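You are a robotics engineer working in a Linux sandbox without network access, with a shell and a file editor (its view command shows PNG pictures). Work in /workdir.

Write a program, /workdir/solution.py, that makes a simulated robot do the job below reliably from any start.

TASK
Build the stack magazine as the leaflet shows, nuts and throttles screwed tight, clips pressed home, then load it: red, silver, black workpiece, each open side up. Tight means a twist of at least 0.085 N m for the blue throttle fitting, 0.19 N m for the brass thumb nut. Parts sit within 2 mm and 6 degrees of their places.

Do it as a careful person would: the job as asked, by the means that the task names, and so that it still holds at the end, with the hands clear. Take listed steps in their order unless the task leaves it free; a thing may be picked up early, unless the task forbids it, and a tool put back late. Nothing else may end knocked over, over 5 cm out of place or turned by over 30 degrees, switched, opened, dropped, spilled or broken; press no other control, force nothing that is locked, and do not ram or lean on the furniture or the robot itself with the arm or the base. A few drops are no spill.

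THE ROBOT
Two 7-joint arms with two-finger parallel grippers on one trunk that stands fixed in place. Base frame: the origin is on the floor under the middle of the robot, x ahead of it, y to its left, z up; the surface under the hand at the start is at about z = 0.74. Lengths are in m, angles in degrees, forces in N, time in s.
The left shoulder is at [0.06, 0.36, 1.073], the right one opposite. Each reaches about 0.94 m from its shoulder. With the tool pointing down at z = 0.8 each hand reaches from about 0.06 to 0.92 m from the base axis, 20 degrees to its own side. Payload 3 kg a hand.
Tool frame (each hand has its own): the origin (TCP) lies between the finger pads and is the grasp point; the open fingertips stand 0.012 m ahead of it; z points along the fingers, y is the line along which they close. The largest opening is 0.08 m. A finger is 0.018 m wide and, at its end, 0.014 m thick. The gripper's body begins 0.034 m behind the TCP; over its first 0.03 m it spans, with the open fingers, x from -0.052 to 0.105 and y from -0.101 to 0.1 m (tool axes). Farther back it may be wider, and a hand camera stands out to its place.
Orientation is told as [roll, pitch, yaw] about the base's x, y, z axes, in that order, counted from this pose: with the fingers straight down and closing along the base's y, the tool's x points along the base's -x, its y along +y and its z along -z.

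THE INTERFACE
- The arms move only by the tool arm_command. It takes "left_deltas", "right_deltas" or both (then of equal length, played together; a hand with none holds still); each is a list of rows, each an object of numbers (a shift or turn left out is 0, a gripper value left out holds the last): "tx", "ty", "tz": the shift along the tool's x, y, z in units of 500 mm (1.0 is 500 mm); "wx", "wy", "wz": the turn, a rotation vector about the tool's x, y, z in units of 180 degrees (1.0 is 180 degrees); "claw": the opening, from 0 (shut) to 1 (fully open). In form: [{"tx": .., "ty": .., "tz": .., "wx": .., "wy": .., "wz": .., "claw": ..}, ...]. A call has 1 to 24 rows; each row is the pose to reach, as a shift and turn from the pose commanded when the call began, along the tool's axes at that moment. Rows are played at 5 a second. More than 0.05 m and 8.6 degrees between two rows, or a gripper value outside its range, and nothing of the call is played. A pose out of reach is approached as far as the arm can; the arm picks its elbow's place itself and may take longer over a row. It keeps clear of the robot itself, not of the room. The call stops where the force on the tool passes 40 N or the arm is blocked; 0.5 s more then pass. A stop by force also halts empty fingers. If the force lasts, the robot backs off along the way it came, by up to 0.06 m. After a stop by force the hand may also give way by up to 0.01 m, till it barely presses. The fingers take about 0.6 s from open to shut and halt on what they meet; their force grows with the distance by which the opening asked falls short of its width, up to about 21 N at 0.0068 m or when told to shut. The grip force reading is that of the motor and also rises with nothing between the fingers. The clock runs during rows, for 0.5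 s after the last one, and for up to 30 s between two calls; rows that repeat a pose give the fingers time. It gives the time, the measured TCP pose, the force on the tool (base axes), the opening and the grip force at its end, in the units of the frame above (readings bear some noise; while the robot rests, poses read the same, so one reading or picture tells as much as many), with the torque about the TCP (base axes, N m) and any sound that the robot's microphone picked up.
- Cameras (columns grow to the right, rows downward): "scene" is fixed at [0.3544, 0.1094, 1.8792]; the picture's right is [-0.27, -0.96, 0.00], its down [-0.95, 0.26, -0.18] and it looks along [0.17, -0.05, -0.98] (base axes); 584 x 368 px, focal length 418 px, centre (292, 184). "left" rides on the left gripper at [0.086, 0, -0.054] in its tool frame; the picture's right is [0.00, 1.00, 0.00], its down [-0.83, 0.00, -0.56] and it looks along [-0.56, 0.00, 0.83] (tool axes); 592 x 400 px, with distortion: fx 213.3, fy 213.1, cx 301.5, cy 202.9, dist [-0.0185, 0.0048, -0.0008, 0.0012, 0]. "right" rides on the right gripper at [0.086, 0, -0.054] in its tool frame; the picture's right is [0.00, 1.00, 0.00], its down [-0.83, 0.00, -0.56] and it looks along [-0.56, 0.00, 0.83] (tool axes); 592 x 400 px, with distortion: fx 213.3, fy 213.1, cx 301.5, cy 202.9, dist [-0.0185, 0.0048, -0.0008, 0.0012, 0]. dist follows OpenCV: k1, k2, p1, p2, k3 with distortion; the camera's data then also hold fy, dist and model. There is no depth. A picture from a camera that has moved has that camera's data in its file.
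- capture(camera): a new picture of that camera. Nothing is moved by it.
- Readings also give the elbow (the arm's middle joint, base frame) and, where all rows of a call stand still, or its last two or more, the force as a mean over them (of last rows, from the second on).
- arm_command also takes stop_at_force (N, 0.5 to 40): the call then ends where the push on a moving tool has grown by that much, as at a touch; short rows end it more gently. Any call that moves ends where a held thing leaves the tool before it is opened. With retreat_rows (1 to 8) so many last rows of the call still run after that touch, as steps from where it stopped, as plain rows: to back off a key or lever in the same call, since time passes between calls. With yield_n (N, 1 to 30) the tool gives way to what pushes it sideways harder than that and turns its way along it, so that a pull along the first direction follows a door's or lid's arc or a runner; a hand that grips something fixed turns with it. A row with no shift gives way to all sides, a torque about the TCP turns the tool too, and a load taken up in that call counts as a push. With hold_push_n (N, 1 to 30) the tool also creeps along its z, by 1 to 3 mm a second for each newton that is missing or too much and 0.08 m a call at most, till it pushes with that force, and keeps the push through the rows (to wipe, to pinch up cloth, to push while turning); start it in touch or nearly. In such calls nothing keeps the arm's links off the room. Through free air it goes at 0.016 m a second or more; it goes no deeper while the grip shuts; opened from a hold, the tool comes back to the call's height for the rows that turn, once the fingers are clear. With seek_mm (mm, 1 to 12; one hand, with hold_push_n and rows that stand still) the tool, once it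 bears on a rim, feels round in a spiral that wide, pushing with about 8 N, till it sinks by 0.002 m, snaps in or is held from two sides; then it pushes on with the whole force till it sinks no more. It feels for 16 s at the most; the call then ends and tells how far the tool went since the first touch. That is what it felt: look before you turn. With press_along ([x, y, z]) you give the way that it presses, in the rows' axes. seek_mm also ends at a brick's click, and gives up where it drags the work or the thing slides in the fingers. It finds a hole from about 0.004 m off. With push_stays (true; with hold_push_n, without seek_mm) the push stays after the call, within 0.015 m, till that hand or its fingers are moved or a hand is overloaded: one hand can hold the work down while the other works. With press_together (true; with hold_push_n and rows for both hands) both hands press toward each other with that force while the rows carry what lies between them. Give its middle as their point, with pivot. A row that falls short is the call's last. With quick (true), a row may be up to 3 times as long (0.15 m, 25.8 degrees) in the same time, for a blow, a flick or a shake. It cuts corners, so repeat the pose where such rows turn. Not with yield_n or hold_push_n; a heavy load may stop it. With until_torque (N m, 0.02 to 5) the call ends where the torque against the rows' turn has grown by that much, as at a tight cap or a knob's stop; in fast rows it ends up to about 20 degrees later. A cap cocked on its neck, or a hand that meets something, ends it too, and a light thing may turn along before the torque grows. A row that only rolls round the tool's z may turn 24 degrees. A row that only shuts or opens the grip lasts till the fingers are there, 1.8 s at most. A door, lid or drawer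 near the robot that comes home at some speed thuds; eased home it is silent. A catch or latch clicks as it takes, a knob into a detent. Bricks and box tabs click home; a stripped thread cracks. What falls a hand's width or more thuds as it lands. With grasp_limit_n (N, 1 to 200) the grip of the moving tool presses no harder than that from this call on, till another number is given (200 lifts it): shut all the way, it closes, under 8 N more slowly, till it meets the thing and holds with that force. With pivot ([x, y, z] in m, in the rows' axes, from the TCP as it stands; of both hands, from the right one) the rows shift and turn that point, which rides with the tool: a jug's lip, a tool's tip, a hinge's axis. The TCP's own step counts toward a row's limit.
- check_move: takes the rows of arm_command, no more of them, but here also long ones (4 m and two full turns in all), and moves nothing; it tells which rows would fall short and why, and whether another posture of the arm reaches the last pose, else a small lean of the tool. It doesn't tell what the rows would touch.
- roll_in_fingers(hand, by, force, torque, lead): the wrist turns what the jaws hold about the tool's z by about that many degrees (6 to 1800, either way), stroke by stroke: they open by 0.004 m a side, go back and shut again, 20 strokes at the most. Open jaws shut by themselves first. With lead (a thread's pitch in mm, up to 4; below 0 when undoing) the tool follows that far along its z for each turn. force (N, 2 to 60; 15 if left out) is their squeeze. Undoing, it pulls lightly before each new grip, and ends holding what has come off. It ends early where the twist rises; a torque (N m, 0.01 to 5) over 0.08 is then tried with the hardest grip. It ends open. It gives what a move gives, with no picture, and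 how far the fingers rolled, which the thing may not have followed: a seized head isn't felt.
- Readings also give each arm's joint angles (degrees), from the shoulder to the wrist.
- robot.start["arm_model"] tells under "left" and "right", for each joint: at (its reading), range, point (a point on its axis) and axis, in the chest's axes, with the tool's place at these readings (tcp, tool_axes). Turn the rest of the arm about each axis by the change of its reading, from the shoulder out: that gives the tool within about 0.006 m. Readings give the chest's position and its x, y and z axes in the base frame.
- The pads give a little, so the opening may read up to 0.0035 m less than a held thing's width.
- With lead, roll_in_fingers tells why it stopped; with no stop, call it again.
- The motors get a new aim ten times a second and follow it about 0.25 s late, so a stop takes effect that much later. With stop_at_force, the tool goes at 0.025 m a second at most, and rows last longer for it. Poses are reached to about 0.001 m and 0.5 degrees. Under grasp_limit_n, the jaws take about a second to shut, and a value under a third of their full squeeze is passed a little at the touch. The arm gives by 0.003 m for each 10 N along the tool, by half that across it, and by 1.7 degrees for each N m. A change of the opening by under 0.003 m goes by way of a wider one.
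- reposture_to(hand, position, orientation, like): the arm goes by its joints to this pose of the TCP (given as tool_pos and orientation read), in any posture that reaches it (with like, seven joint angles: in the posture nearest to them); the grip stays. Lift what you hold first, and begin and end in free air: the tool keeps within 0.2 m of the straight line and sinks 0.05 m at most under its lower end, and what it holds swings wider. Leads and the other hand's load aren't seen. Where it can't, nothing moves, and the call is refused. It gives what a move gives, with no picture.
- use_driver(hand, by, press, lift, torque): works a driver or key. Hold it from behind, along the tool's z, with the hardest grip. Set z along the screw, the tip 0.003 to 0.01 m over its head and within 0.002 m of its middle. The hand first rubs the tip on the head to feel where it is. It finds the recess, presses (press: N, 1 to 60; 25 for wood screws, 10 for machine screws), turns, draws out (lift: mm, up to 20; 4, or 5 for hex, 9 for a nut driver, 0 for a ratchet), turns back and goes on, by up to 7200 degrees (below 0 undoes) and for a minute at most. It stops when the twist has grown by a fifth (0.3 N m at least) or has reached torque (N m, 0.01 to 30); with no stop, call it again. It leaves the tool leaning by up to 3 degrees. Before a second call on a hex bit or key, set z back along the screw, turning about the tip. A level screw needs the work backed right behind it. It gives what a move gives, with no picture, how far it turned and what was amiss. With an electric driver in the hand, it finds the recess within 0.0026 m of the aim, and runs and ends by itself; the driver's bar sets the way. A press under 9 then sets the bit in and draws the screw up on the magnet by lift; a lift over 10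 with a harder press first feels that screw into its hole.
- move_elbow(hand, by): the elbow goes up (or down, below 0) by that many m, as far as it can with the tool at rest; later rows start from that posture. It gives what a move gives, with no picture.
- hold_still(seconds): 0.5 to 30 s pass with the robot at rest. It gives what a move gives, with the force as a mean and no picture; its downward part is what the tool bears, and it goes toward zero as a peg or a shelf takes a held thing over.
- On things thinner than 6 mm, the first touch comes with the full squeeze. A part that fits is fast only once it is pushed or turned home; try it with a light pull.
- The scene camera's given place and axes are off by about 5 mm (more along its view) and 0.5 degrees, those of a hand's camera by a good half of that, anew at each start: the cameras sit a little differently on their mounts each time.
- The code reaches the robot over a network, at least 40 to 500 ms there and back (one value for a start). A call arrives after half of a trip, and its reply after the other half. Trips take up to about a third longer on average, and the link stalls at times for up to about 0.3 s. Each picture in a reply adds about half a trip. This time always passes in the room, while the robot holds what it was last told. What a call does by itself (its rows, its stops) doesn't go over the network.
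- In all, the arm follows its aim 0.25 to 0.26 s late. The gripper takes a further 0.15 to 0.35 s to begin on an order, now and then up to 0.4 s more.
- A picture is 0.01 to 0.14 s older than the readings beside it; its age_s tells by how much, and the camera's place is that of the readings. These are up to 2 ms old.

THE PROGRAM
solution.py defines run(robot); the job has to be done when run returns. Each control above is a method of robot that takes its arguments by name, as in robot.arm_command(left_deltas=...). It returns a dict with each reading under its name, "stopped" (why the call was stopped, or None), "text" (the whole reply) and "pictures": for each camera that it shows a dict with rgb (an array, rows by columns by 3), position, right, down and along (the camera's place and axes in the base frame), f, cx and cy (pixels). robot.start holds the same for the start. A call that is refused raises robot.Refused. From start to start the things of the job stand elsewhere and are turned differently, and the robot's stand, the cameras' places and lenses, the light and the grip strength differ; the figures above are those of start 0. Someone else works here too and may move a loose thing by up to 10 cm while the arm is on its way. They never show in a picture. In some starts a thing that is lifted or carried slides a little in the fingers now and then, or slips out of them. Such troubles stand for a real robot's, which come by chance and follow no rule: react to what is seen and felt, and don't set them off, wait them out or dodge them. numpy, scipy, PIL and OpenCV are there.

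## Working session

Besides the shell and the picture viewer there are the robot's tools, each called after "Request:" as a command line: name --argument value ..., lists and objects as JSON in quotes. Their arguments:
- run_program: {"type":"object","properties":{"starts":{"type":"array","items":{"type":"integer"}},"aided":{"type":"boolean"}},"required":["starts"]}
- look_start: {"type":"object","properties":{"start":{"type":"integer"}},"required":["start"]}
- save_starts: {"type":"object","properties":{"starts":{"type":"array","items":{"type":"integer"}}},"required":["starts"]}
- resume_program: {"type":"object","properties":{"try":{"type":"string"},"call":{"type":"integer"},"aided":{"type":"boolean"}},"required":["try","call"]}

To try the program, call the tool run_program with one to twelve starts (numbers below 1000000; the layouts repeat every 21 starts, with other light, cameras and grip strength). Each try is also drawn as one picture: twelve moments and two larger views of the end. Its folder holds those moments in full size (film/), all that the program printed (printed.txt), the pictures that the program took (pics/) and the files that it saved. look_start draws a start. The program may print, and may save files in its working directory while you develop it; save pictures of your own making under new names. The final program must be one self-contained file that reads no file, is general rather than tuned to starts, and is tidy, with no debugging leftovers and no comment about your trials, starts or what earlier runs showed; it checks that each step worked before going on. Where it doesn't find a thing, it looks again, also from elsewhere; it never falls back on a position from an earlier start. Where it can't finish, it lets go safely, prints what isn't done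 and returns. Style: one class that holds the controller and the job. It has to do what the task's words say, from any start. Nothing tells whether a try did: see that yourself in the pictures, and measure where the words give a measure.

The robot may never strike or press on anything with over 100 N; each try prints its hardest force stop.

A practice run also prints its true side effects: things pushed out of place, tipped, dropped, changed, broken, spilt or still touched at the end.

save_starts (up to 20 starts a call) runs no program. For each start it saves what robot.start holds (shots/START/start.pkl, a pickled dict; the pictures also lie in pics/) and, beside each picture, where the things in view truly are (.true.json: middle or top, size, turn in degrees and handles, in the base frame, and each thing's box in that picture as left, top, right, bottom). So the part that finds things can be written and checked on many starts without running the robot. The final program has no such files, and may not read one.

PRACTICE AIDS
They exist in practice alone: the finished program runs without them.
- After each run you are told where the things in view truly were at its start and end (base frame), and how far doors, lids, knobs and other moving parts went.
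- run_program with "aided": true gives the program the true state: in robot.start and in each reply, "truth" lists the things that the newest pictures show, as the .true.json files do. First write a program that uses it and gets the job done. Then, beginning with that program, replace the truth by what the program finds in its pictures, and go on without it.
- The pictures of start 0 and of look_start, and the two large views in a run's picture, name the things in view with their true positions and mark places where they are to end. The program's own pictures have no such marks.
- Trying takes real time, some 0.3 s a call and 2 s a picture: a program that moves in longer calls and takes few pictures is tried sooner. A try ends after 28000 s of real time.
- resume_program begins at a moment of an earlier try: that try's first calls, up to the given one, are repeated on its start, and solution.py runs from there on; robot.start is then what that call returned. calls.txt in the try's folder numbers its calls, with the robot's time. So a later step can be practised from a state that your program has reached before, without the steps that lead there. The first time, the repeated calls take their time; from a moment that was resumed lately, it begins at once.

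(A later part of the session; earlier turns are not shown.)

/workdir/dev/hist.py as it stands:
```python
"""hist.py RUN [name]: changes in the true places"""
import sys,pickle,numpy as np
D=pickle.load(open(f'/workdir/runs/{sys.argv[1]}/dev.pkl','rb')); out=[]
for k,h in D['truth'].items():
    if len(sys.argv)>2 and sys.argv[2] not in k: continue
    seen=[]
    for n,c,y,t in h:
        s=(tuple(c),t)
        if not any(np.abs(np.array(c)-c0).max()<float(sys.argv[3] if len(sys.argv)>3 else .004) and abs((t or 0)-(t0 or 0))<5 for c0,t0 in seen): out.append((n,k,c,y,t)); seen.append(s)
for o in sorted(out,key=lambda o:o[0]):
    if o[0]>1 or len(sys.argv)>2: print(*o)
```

```bash
cd /workdir/dev; for s in 72 65 81 82 66 69 78 77 70 74 76 80; do echo "--- $s"; awk '/== /{name=$4} /!|seek|pop|drawn|thud/{print name, $0}' ../runs/026_start$s/job.txt | sed 's/it sank and bears again, or is held from two sides; the comm/sank/; s/  */ /g' | cut -c1-175 | head -24; done
```

```text
--- 72
throttle [131] !unseen throttle s0.14 c0.05 #1 d [-0.4 29. 0. 0. -0. -0. ]
throttle [131] !not picked gap 80.1
throttle [137] !located throttle [495.9 140.4 748.4] -102 tilt 88 ['[495.9 140.4 748.4] -102 tilt 88 m0.71 s0.56 c0.70', '[491.6 127.3 772.3] -42 tilt 179 m0.70 s0.24 c0.62', 
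throttle [189] heard pop
throttle [196] seek [[0.0, -0.0033, -0.0007]] 
pin [249] seek [[0.0013, 0.0026, -0.0159]] sank 
pin [253] !! mount the pin did not stay in its place
pin [264] !located pin [859.6 40. 745.6] -102 tilt 88 ['[859.6 40. 745.6] -102 tilt 88 m0.73 s0.69 c0.91', '[859.8 -6.9 745.4] 103 tilt 87 m0.68 s0.50 c0.72', '[841. 16.3 768.
pin [264] !! next_move no hand can get at the pin
pin [264] !! next_move no hand can get at the pin
pin [264] !! next_move no hand can get at the pin
pin [264] !! next_move no hand can get at the pin
pin [264] !! next_move no hand can get at the pin
--- 65
rail [53] !not picked gap 80.1
rail [53] !plan draw rail [930.3 197.4 740. ] 21 l lean 20 push 3.5 cost 29 -> [860.2 170.6 740. ] 21
rail [62] drawn [860. 169.6 740. ] 22
rail [79] seek [[0.0004, 0.0027, -0.007]] sank 
rail [80] seek [[-0.0026, 0.0009, -0.007]] sank 
rail [88] seek [[-0.0004, 0.0032, -0.015]] sank 
rail [89] seek [[-0.0012, -0.0013, 0.0005]] 
rail [97] seek [[-0.0027, 0.0044, -0.0021]] 
rail [98] seek [[0.002, 0.0027, -0.0015]] 
rail [99] !! insert the rail would not go in
rail [116] !stop stopped in row 12 (right hand): the held thing left the tool; the commanded pose is now the measured one 
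rail [116] !! call the rail slipped in the fingers
rail [122] !located rail [ 568.5 -242.6 740. ] 175 ['[ 568.5 -242.6 740. ] 175 m0.92 s0.80 c0.99', '[ 569.7 -230.7 745.2] -5 tilt 78 m0.92 s0.27 c0.81', '[ 650.7 -158.4 769.3]
rail [129] !! call the rail slipped in the fingers
rail [135] !located rail [ 568. -243.3 740. ] 175 ['[ 568. -243.3 740. ] 175 m0.97 s0.80 c0.99', '[ 570.2 -229.4 750.3] -5 tilt 97 m0.85 s0.35 c0.78', '[ 646. -162. 770.5] 89 
--- 81
rail [35] !unseen rail s0.17 c0.72 #1 d [ 38.4 -35.5 -0. 0. -0. 6.4]
rail [35] !not picked gap 80.2
rail [41] !located rail [845.5 261.2 740. ] 83 ['[845.5 261.2 740. ] 83 m0.79 s0.89 c0.99', '[860.5 259.3 755.2] -97 tilt 118 m0.77 s0.65 c0.98', '[929.4 255.3 770. ] -74 tilt
rail [48] !! call the rail slipped in the fingers
rail [54] !located rail [845.3 261.5 740. ] 83 ['[845.3 261.5 740. ] 83 m0.82 s0.89 c0.99', '[861.9 260. 751.1] -97 tilt 115 m0.62 s0.72 c0.98', '[933.9 255.8 765.9] -70 tilt 
rail [62] !stop stopped in row 16 (left hand): the held thing left the tool; the commanded pose is now the measured one 
rail [62] !! call the rail slipped in the fingers
rail [68] !located rail [727.9 102.9 774.4] -86 tilt 81 ['[727.9 102.9 774.4] -86 tilt 81 m0.48 s0.85 c0.99', '[701.6 102.9 771. ] 84 tilt 68 m0.57 s0.54 c0.98', '[716.5 101.2
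rail [89] !not picked gap 80.1
rail [114] !stop stopped in row 10 (right hand): the held thing left the tool; the commanded pose is now the measured one 
rail [114] !! call the rail slipped in the fingers
rail [120] !located rail [598.1 -11.7 747.7] 136 tilt 88 ['[598.1 -11.7 747.7] 136 tilt 88 m0.88 s0.89 c1.00', '[602.2 4.5 740. ] 135 m0.72 s0.21 c0.92', '[600. -9. 740.] 140 
rail [184] !plan draw rail [927.8 252.5 740. ] 106 l lean 40 push 0 cost 35 -> [911. 242.1 740. ] 137
rail [194] drawn [904.7 240.9 740. ] 137
tube [523] seek [[-0.0006, -0.0001, -0.0103]] sank 
red [542] heard thud
--- 82
rail [48] seek [[-0.0028, 0.0016, -0.0005]] sank 
rail [67] !plan draw rail [942. 331.2 740. ] 106 l lean 50 push 0 cost 41 -> [925.1 321. 740. ] 136
rail [76] drawn [920.8 313.9 740. ] 135
rail [101] !stop stopped in row 12 (right hand): the held thing left the tool; the commanded pose is now the measured one 
rail [101] !! call the rail slipped in the fingers
rail [107] !located rail [726.8 -83.3 782.2] -91 tilt 123 ['[726.8 -83.3 782.2] -91 tilt 123 m0.27 s0.65 c0.89', '[ 635.9 -183.8 756.6] 98 tilt 78 m0.70 s0.23 c0.82', '[ 648.9
rail [111] !not picked gap 79.6
rail [116] !not picked gap 80.0
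rail [124] !not picked gap 37.7
rail [130] !not picked gap 38.1
rail [135] !not picked gap 79.6
rail [140] !not picked gap 79.9
rail [147] !stop stopped in row 3 (right hand): the held thing left the tool; the commanded pose is now the measured one 
rail [147] !! call the rail slipped in the fingers
rail [153] !located rail [ 649.5 -181.3 746. ] 99 tilt 4 ['[ 649.5 -181.3 746. ] 99 tilt 4 m0.89 s0.51 c0.98', '[ 649.9 -184.1 755.3] 99 tilt 6 m0.92 s0.20 c0.89', '[ 649.2 -1
rail [169] seek [[0.0008, 0.0007, -0.0001]] sank 
cylinder [257] seek [[-0.0003, -0.0004, -0.0036]] sank snap
throttle [268] !! call the throttle slipped in the fingers
throttle [274] !located throttle [532.8 307.3 740. ] 0 ['[532.8 307.3 740. ] 0 m0.76 s0.67 c0.54', '[463.8 115.4 774.7] 150 tilt 179 m0.65 s0.03 c0.61', '[389.5 499.3 775. ] 4
throttle [330] roll 340.0 4 [756.5 62.4 800.8] it has come off its thread and is still held pop
throttle [333] !! screw the throttle did not come tight
pin [373] seek [[-0.0005, -0.0001, -0.0067]] sank 
red [543] !not picked gap 79.8
red [558] heard thud
--- 66
 [45] !located plate [770.5 -20.8 740. ] -88 ['[770.5 -20.8 740. ] -88 m0.87 s0.46 c0.96', '[943.7 5.6 740. ] 97 m0.61 s0.16 c0.61', '[ 776.1 -199.8 740. ] 92 m0.34 s0.16 c0.5
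rail [48] !unseen rail s0.15 c0.86 #1 d [-55.7 -26.8 -0. -0. 0. -0.3]
rail [48] !not picked gap 79.8
rail [54] !located rail [606.5 341.8 740. ] 2 ['[606.5 341.8 740. ] 2 m0.88 s0.80 c0.99', '[605.8 326.7 753.2] -178 tilt 109 m0.93 s0.41 c0.81', '[620.5 348.5 740. ] 174 m0.51
stop [120] seek [[-0.0018, -0.0008, 0.0002]] sank 
pin [252] seek [[-0.0029, -0.0002, -0.0006]] sank 
bridge [337] seek [[-0.0014, -0.0011, -0.0023]] sank 
red [433] heard thud
--- 69
sensor [231] !stop stopped in row 9 (right hand): the held thing left the tool; the commanded pose is now the measured one 
sensor [231] !! call the sensor slipped in the fingers
sensor [239] !located sensor [497.5 187.9 751.9] -36 tilt 90 ['[497.5 187.9 751.9] -36 tilt 90 m0.87 s0.80 c0.95', '[477.7 201.9 751.8] 146 tilt 90 m0.87 s0.81 c0.92', '[497.5
reed [276] !reposture left
bridge [323] seek [[-0.0022, -0.0016, -0.0016]] 
tube [405] seek [[-0.0018, 0.0, 0.0004]] 
red [425] heard thud
--- 78
 [45] !located plate [729. -24.1 740. ] -95 ['[729. -24.1 740. ] -95 m0.89 s0.53 c0.97', '[873.3 -37.5 740. ] -94 m0.63 s0.16 c0.62', '[880.5 142.6 740. ] -90 m0.40 s0.13 c0.5
rail [60] seek [[-0.0016, 0.0005, 0.0]] sank 
throttle [223] seek [[-0.0011, -0.0007, -0.0008]] pop
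red [451] heard thud
--- 77
pin [196] seek [[-0.0014, 0.0, -0.0073]] sank 
tube [393] seek [[-0.001, 0.0005, 0.0001]] 
--- 70
stop [96] seek [[-0.0005, 0.0006, -0.0073]] sank 
throttle [191] !not picked gap 27.2
throttle [193] !unseen throttle s0.31 c0.01 #1 d [-46. -32. 0. 0. 0. 0.]
throttle [193] !not picked gap 79.9
throttle [201] !located throttle [ 336.4 -253.7 749.6] -159 tilt 90 ['[ 336.4 -253.7 749.6] -159 tilt 90 m0.73 s0.67 c0.76', '[335.8 -64.4 818.4] 31 tilt 173 m0.46 s0.39 c0.61
red [452] heard thud
--- 74
throttle [177] roll 720.0 5 [544. 211.1 798.6] pop
throttle [180] !! screw the throttle did not come tight
throttle [181] !reach ['s far as the arm can: row 6 (row 6: joint 7 at its end (1 is at the shoulder); short by 0.0 m and 6.0 degrees)']
throttle [183] !reach [' as the arm can: row 3 (row 3: joint 2, 7 at its end (1 is at the shoulder); short by 0.008 m and 4.0 degrees)']
throttle [184] !reposture left
red [396] heard thud
--- 76
rail [48] seek [[-0.0024, -0.0003, -0.0034]] sank 
reed [256] heard pop
red [377] heard thud
--- 80
throttle [188] roll 344.0 5 [748.9 40.6 799. ] it has come off its thread and is still held pop
throttle [191] !! screw the throttle did not come tight
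tube [389] seek [[-0.0003, -0.0007, -0.0106]] sank 
```

```bash
cd /workdir/dev; grep -h rims ../runs/026_*/job.txt | sed 's/np.float64//g; s/[()]//g' | awk '{$1="";$2=""; printf "%s%s", $0, (NR%3?" |":"\n")}' | cut -c1-200; for r in ../runs/026_*; do awk '/==/{name=$4} /release off/{print name, $0}' $r/job.txt; done | grep -E '^(red|silver|black)' | awk '{$2="";$3="";$4=""; printf "%s;", $0}' | fold -w 200; python hist.py 026_start72 pin | tail
```

```text
  [0.38, 0.4, 0.0] [[0.698, -0.156, 0.766], -100.0, 0] |  [0.71, 0.28, 0.14] [[0.698, -0.157, 0.791], 61.0, 0] |  [0.69, 0.25, 0.38] [[0.698, -0.157, 0.816], -105.0, 0]
  [0.41, 0.36, 0.11] [[0.77, -0.103, 0.766], 74.0, 0] |  [0.77, 0.19, 0.14] [[0.77, -0.102, 0.791], 89.0, 0] |  [0.69, 0.22, 0.38] [[0.769, -0.102, 0.816], -40.0, 0]
  [0.4, 0.41, 0.0] [[0.75, -0.104, 0.766], 117.0, 0] |  [0.68, 0.25, 0.14] [[0.748, -0.103, 0.791], -28.0, 0] |  [0.64, 0.28, 0.26] [[0.75, -0.102, 0.816], -166.0, 0]
  [0.35, 0.32, 0.0] [[0.498, -0.106, 0.766], 74.0, 0] |  [0.66, 0.34, 0.16] [[0.5, -0.106, 0.791], -89.0, 0] |  [0.65, 0.32, 0.21] [[0.499, -0.105, 0.816], -170.0, 0]
  [0.36, 0.39, 0.27] [[0.534, 0.067, 0.766], -63.0, 0] |  [0.71, 0.25, 0.1] [[0.534, 0.066, 0.791], -39.0, 0] |  [0.64, 0.18, 0.14] [[0.533, 0.064, 0.816], 32.0, 0]
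  [0.37, 0.46, 0.04] [[0.726, -0.035, 0.766], 4.0, 0] |  [0.77, 0.22, 0.12] [[0.726, -0.036, 0.791], 27.0, 0] |  [0.65, 0.26, 0.18] [[0.727, -0.037, 0.816], 88.0, 0]
  [0.32, 0.34, 0.06] [[0.702, -0.1, 0.766], -23.0, 0] |  [0.32, 0.19, 0.13] [[0.702, -0.102, 0.791], 89.0, 0] |  [0.66, 0.24, 0.55] [[0.703, -0.101, 0.816], 39.0, 0]
  [0.37, 0.33, 0.24] [[0.719, -0.106, 0.766], 69.0, 0] |  [0.67, 0.24, 0.11] [[0.719, -0.105, 0.791], -178.0, 0] |  [0.62, 0.32, 0.2] [[0.719, -0.106, 0.816], 63.0, 0]
  [0.35, 0.34, 0.15] [[0.748, -0.107, 0.766], -115.0, 0] |  [0.72, 0.32, 0.15] [[0.747, -0.107, 0.791], -1.0, 0] |  [0.72, 0.29, 0.38] [[0.749, -0.107, 0.816], -113.0, 0]
  [0.37, 0.45, 0.12] [[0.719, -0.144, 0.766], 48.0, 0] |  [0.77, 0.25, 0.11] [[0.718, -0.148, 0.791], 54.0, 0] |  [0.72, 0.23, 0.19] [[0.717, -0.148, 0.816], 109.0, 0]
  [0.45, 0.42, 0.12] [[0.755, -0.081, 0.766], -18.0, 0] |  [0.78, 0.29, 0.15] [[0.757, -0.081, 0.791], 104.0, 0] |  [0.73, 0.33, 0.18] [[0.757, -0.084, 0.816], 113.0, 0]
red    [ 0.4 -0.2 0.6];silver    [0.4 0.5 0.5];black    [0.7 0.3 1.1];red    [ 0.8 -0.6 -0.9];silver    [-0.2 -0.2 -1.4];black    [-0.2 -1.1 0.8];red    [ 0. -0.7 -0.8];silver    [-0.9 0.3 -1.2];black
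    [-0.3 0.4 0.2];red    [-0. -0.9 0.1];silver    [ 0.3 -1.1 -0. ];black    [ 0.5 -0.1 1.2];red    [-1.8 -0.6 0.2];silver    [-0.1 0. 0.7];black    [-0.2 1. 0.1];red    [-0.1 -1.3 -0.1];silver    [0.
2 0.8 0.1];black    [ 0. -0.1 0.4];red    [-0.2 -1.4 0.1];silver    [-0.1 -1.7 0.5];black    [ 0.4 -0.1 0.1];red    [ 0.1 -0.7 0.9];silver    [-0.3 0.8 0.4];black    [0.4 1.3 0.3];red    [-0.4 0.1 0.5
];silver    [-0.6 0.2 0.6];black    [ 0.1 -0.4 0.6];red    [-1. -1.5 -0.3];silver    [ 0.4 -0.2 -0.2];black    [ 0.2 -0.6 0.1];red    [ 0. -0.4 0.7];silver    [-0.5 2.1 1.1];black    [ 0.9 0.2 -0.1];1 orange link pin [0.512, -0.027, 0.756] -61.0 0
240 orange link pin [0.513, -0.027, 0.78] -61.0 0
241 orange link pin [0.699, 0.004, 0.81] -60.0 0
243 orange link pin [0.701, 0.007, 0.812] -60.0 8
245 orange link pin [0.699, 0.009, 0.8] -60.0 9
246 orange link pin [0.701, 0.006, 0.794] -60.0 9
249 orange link pin [0.704, 0.013, 0.777] -55.0 28
250 orange link pin [0.766, 0.002, 0.748] -5.0 76
251 orange link pin [0.855, 0.025, 0.747] -6.0 90
```

```bash
cd /workdir; ls; ls runs | tail -5; wc -l dev/src/*.py
```

```text
dev
pics
runs
shots
solution.py
start0
v
026_start77
026_start78
026_start80
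026_start81
026_start82
   252 dev/src/a_geom.py
   295 dev/src/b_see.py
   467 dev/src/c_plan.py
   791 dev/src/d_job.py
   131 dev/src/z_dev.py
  1936 total
```

```bash
cd /workdir/dev; cat src/a_geom.py
```

```text
"""Builds the stack magazine of the leaflet and loads it, guided by the two hand cameras and by touch."""
import re
from contextlib import suppress
from functools import cache
from itertools import product
from types import SimpleNamespace as Record

import cv2
import numpy as np
from numpy.linalg import inv, norm
from scipy.optimize import linprog
from scipy.spatial.transform import Rotation

MM = 1e-3
AXES = np.eye(3)
UP = AXES[2]
HANDS = ("left", "right")
TABLE = 0.74
DOWN = np.diag([-1.0, 1.0, -1.0, 1.0])


# ---------------------------------------------------------------- poses (4 x 4, in m and degrees)

def pose(point=(0, 0, 0), rotation=AXES):
    result = np.eye(4)
    result[:3, :3], result[:3, 3] = rotation, point
    return result


def shift(x=0.0, y=0.0, z=0.0):
    return pose((x, y, z))


def turn(axis, degrees):
    return pose(rotation=Rotation.from_euler(axis, degrees, degrees=True).as_matrix())


def twist(step):
    return pose(step[:3], Rotation.from_rotvec(step[3:]).as_matrix())


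def untwist(frame):
    return np.r_[frame[:3, 3], Rotation.from_matrix(frame[:3, :3]).as_rotvec()]


def apply(frame, points):
    return points @ frame[:3, :3].T + frame[:3, 3]


def heading(frame):
    return np.degrees(np.arctan2(frame[1, 0] - frame[0, 1], frame[0, 0] + frame[1, 1]))


def angle(frame):
    return np.degrees(norm(untwist(frame)[3:]))


def distance(first, second):
    """How far apart two frames lie, seen from above."""
    return norm((first - second)[:2, 3])


def wrap(degrees, period=360):
    return (degrees + period / 2) % period - period / 2


MOUNT = pose((0.086, 0, -0.0537), Rotation.from_matrix([[0, -0.827, -0.562], [1, 0, 0], [0, -0.562, 0.827]]).as_matrix())


# ---------------------------------------------------------------- shapes (given in mm)

def solid(form, low, high, colour, axis=2, sharp=1.0):
    low, high = np.array(low) * MM, np.array(high) * MM
    return Record(form=form, low=np.minimum(low, high), high=np.maximum(low, high), colour=colour, axis=axis,
                  sharp=sharp)


def box(x0, x1, y0, y1, z0, z1, colour=None, sharp=1.0):
    return solid("box", (x0, y0, z0), (x1, y1, z1), colour, sharp=sharp)


def rod(x, y, radius, z0, z1, colour, sharp=1.0):
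    return solid("rod", (x - radius, y - radius, z0), (x + radius, y + radius, z1), colour, sharp=sharp)


def bar(x0, x1, z, radius, colour, sharp=1.0):
    return solid("rod", (x0, -radius, z - radius), (x1, radius, z + radius), colour, 0, sharp)


def ring(x, y, z, radius, colour=None, sharp=1.0):
    """The rim of a hole or of a spot on a level face."""
    return solid("ring", (x - radius, y - radius, z), (x + radius, y + radius, z), colour, sharp=sharp)


def moved(shape, frame):
    """The shape shifted by a frame that is turned by whole half turns at most."""
    corners = [apply(frame, np.array([s.low, s.high])) for s in shape]
    return [Record(**{**vars(s), "low": ends.min(0), "high": ends.max(0)}) for s, ends in zip(shape, corners)]


def outline(shape, eye, step):
    """Points on the edges that face the eye, with their tangents and their worth for a fit."""
    found = []

    def line(a, b, worth):
        length = norm(b - a)
        count, inset = int(length / step + 1.37), min(0.0012 / length, 0.3)
        along = inset + (np.arange(count) + 0.5) / count * (1 - 2 * inset)
        found.append((a + along[:, None] * (b - a), np.tile((b - a) / length, (count, 1)), np.full(count, worth)))

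    for s in shape:
        middle, half = (s.low + s.high) / 2, (s.high - s.low) / 2
        if s.form == "box":
            for k, a, b in product(range(3), (-1, 1), (-1, 1)):
                i, j = (k + 1) % 3, (k + 2) % 3
                edge = middle + AXES[i] * half * a + AXES[j] * half * b
                sight = (eye - edge) / norm(eye - edge)
                facing = sight[i] * a, sight[j] * b
                if max(facing) > 0.06:
                    line(edge - AXES[k] * half, edge + AXES[k] * half, s.sharp * (0.4 if min(facing) > 0 else 1))
            continue
        k, i, j = s.axis, (s.axis + 1) % 3, (s.axis + 2) % 3
        phase = np.linspace(0, 2 * np.pi, max(int(2 * np.pi * half[i] / step), 12), endpoint=False)
        spokes = np.outer(np.cos(phase), AXES[i]) + np.outer(np.sin(phase), AXES[j])
        for end in (1,) if s.form == "ring" else (-1, 1):
            rim = middle + AXES[k] * half * end + half[i] * spokes
            cap, side = (eye - rim)[:, k] * end > 0, np.sum((eye - rim) * spokes, 1) > 0
            worth = cap if s.form == "ring" else np.where(cap & side, 0.4, cap | side)
            found.append((rim, np.cross(AXES[k], spokes), worth * s.sharp))
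        across = (eye - middle) * (1 - AXES[k])
        if s.form == "rod" and norm(across) > 1.3 * half[i]:
            near, across = half[i] / norm(across), across / norm(across)
            for side in (-1, 1):
                edge = middle + half[i] * (near * across + side * np.sqrt(1 - near ** 2) * np.cross(AXES[k], across))
                line(edge - AXES[k] * half, edge + AXES[k] * half, s.sharp)
    points, tangents, worth = (np.concatenate(column) for column in zip(*found))
    return points[worth > 0], tangents[worth > 0], worth[worth > 0]


def trace(shape, origin, rays):
    """How many lengths of each ray lie before the shape (inf if it misses), and which solid it meets."""
    rays = np.where(np.abs(rays) < 1e-12, 1e-12, rays)
    depth, which = np.full(len(rays), np.inf), np.full(len(rays), -1)
    for index, s in enumerate(shape):
        if s.form == "ring" and not s.colour:
            continue
        skin = np.array([1e-4, 1e-4, -1e-4 if s.form == "ring" else 1e-4])
        a, b = (s.low + skin - origin) / rays, (s.high - skin - origin) / rays
        enter, leave = np.minimum(a, b).max(1), np.maximum(a, b).min(1)
        if s.form != "box":
            plane = [(s.axis + 1) % 3, (s.axis + 2) % 3]
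            offset, slope = (origin - (s.low + s.high) / 2)[..., plane], rays[:, plane]
            radius = (s.high - s.low)[plane[0]] / 2 - 1e-4
            square, mixed = np.sum(slope * slope, 1), np.sum(slope * offset, 1)
            spread = mixed ** 2 - square * (np.sum(offset * offset, -1) - radius ** 2)
            root = np.sqrt(np.maximum(spread, 0))
            enter = np.maximum(enter, (-mixed - root) / square)
            leave = np.where(spread > 0, np.minimum(leave, (-mixed + root) / square), -1)
        hit = (leave > enter) & (leave > 0) & (enter <= depth)
        depth[hit], which[hit] = enter[hit], index
    return depth, which


def hidden(shape, eye, points):
    rays = points - eye
    return trace(shape, eye, rays)[0] < 1 - 0.0006 / norm(rays, axis=1)


def gripper(gap):
    """The fingers at this opening and the body behind them, in the tool frame."""
    shape = [box(-36, 33, -101, 101, -90, -35.5)]
    for side in (-1, 1):
        for inner, outer, half, z0, z1 in ((-2.5, 15.5, 10.5, -12, 13), (2, 22, 11.5, -25, -12), (4, 28, 12.5, -40, -25)):
            shape.append(box(-half, half, side * (gap * 500 + inner), side * (gap * 500 + outer), z0, z1))
    return shape


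def plate_shape():
    shape = [box(-180, 180, -48, 48, 3.5, 13.2, "grey"), box(-168.3, -165.8, -8.7, 8.7, 13.2, 26.5, "black")]
    for u in (-154, -66):
        shape.append(box(u - 8.7, u + 8.7, -11.8, 11.8, 13.2, 20.2, "black"))
        shape += [box(u - 8.7, u + 8.7, side * 11.8, side * 14.7, 13.2, 30, "black") for side in (-1, 1)]
    for side in (-1, 1):
        shape += [rod(80 + side * 38, side * 29.5, 2.7, 13.2, 60.5, "grey", 0.5),
                  rod(80 - side * 38, side * 29.5, 2.7, 13.2, 22, "grey", 0.5),
                  rod(165, side * 18, 2.1, 13.2, 20.7, "grey", 0.5)]
    return shape


SHAPES = {
    "plate": plate_shape(),
    "holder": [box(-190, 60, -24, 24, 0, 13.8, "teal"), bar(-47, 47, 25, 9, "grey")],
    "rail": [box(-74.5, 74.5, -8, 8, 0, 27, "gold"), ring(-38, 0, 27, 3.4), ring(38, 0, 27, 3.4)],
    "stop": [box(-9, 9, -27.8, 27.8, 0, 24, "red"), rod(0, -7, 1.8, 24, 30.5, "grey"), rod(0, 7, 1.8, 24, 30.5, "grey")],
    "pusher": [box(-25.7, 48, -20.5, 20.5, 0, 21.5, "grey"), box(-48, -25.7, -20.5, 20.5, 0, 13.2, "grey"),
               ring(-38, 0, 13.2, 3.4, "black")],
    "cylinder": [box(-55, -33, -11, 11, 0, 22, "grey"), box(33, 55, -11, 11, 0, 22, "grey"), bar(-33, 33, 11, 9, "grey"),
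                 bar(55, 74, 11, 2.8, "grey", 0.5), box(74, 90, -7, 7, 8, 14.4, "grey"), ring(82, 0, 14.4, 3.5),
                 ring(-44, 0, 22, 4.9), ring(44, 0, 22, 4.9)],
    "throttle": [rod(0, 0, 4.5, 0, 6, "grey", 0.5), rod(0, 0, 8, 6, 20, "grey", 0.5), rod(0, 0, 7.5, 20, 32.2, "black"),
                 rod(0, 0, 6.4, 32.2, 35, "blue"), ring(0, 0, 35, 2.2)],
    "pin": [rod(0, 0, 6.8, 17.5, 31, "orange"), rod(0, 0, 2.6, 0, 17.5, "grey", 0.5)],
    "sensor": [box(-7.7, 7.7, -12.6, 12.6, 0, 24.3, "green"), bar(-10.7, -7.7, 14.5, 5.7, "black", 0.5),
               bar(-11, -10.5, 14.5, 4.6, "any", 0),
               *(box(x, x + 2.7, -half, half, 24, 24.5, "grey", 0) for x, half in ((-3.7, 1.5), (-1, 2.8), (1.7, 4.1)))],
    "reed": [box(-5.6, 5.6, -11.6, 11.6, 13.3, 22.4, "black"), box(-5.6, 5.6, 9, 11.9, 0, 13.3, "black", 0.5),
             box(-5.6, 5.6, -11.9, -9, 0, 13.3, "black", 0.5), ring(0, 0, 22.9, 1.9, "brass")],
    "bridge": [box(-51, 51, -39, 39, 0, 7.7, "navy"), rod(0, 0, 29, 7.7, 20, "navy"), ring(0, 0, 20, 25.5, "any"),
               ring(38, 29.5, 7.7, 3.6), ring(-38, -29.5, 7.7, 3.6)],
    "nut": [rod(0, 0, 12.1, 9, 21, "brass"), rod(0, 0, 7.6, 0, 9, "brass"), ring(0, 0, 21, 3.2)],
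    "tube": [rod(0, 0, 24.8, 0, 70, "clear"), ring(0, 0, 70, 21.6)],
    **{f"{name} workpiece": [rod(0, 0, 19.8, 0, 25, colour), ring(0, 0, 25, 16.9), ring(0, 0, 25, 12)]
       for name, colour in (("red", "red"), ("silver", "grey"), ("black", "black"))},
}
# Patches (middle, half length, half width) on top and bottom faces that hold a white arrow or a dark hole.
MARKS = {"sensor": [(0, 0, 24.3, 3, 8, True), (0, -7, 0, 3.3, 3.3, False), (0, 7, 0, 3.3, 3.3, False)],
         "cylinder": [(-44, 0, 22, 7.5, 7.5, False), (44, 0, 22, 7.5, 7.5, False)]}


# ---------------------------------------------------------------- pictures

def project(view, points):
    """Pixels of points given in the camera's frame."""
    depth = np.maximum(points[..., 2], 1e-4)
    x, y = np.clip(points[..., 0] / depth, -3, 3), np.clip(points[..., 1] / depth, -3, 3)
    k1, k2, p1, p2, k3 = view.dist
    r2 = x * x + y * y
    gain = 1 + r2 * (k1 + r2 * (k2 + r2 * k3))
    return np.stack([view.fx * (x * gain + 2 * p1 * x * y + p2 * (r2 + 2 * x * x)) + view.cx,
                     view.fy * (y * gain + p1 * (r2 + 2 * y * y) + 2 * p2 * x * y) + view.cy], -1)


def sample(image, pixels, smooth=cv2.INTER_LINEAR):
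    pixels = pixels.astype(np.float32)
    return cv2.remap(image, pixels[..., 0], pixels[..., 1], smooth, borderMode=cv2.BORDER_REPLICATE)


def find_edges(view, pixels, normals, reach):
    """The offset along each normal of the best colour edge near it, and that edge's contrast."""
    steps = np.arange(-reach - 1.5, reach + 1.51, 0.5)
    lines = pixels[:, None] + steps[None, :, None] * normals[:, None]
    along = (normals[:, ::-1] * [1, -1])[:, None]
    profile = sum(sample(view.image, lines + k * along, cv2.INTER_CUBIC) for k in (-1, 0, 1)) / 3
    slope, steps = (profile[:, 3:] - profile[:, :-3]) / 1.5, (steps[4:-1] + steps[1:-4]) / 2
    light = slope.mean(2)
    contrast = np.sqrt(light ** 2 + 3 * ((slope - light[..., None]) ** 2).sum(2))
    contrast /= profile.mean((1, 2))[:, None] + 0.5 * view.level
    before, here, after = contrast[:, :-2], contrast[:, 1:-1], contrast[:, 2:]
    offsets = steps + 0.25 * (before - after) / np.minimum(before - 2 * here + after, -1e-9)
    merit = np.where((here >= before) & (here > after), here * np.exp(-0.5 * (steps / (0.6 * reach)) ** 2), 0)
    best = np.arange(len(merit)), merit.argmax(1)
    return np.where(merit[best] > 0, offsets[best], 0), np.where(merit[best] > 0, here[best], 0)
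```

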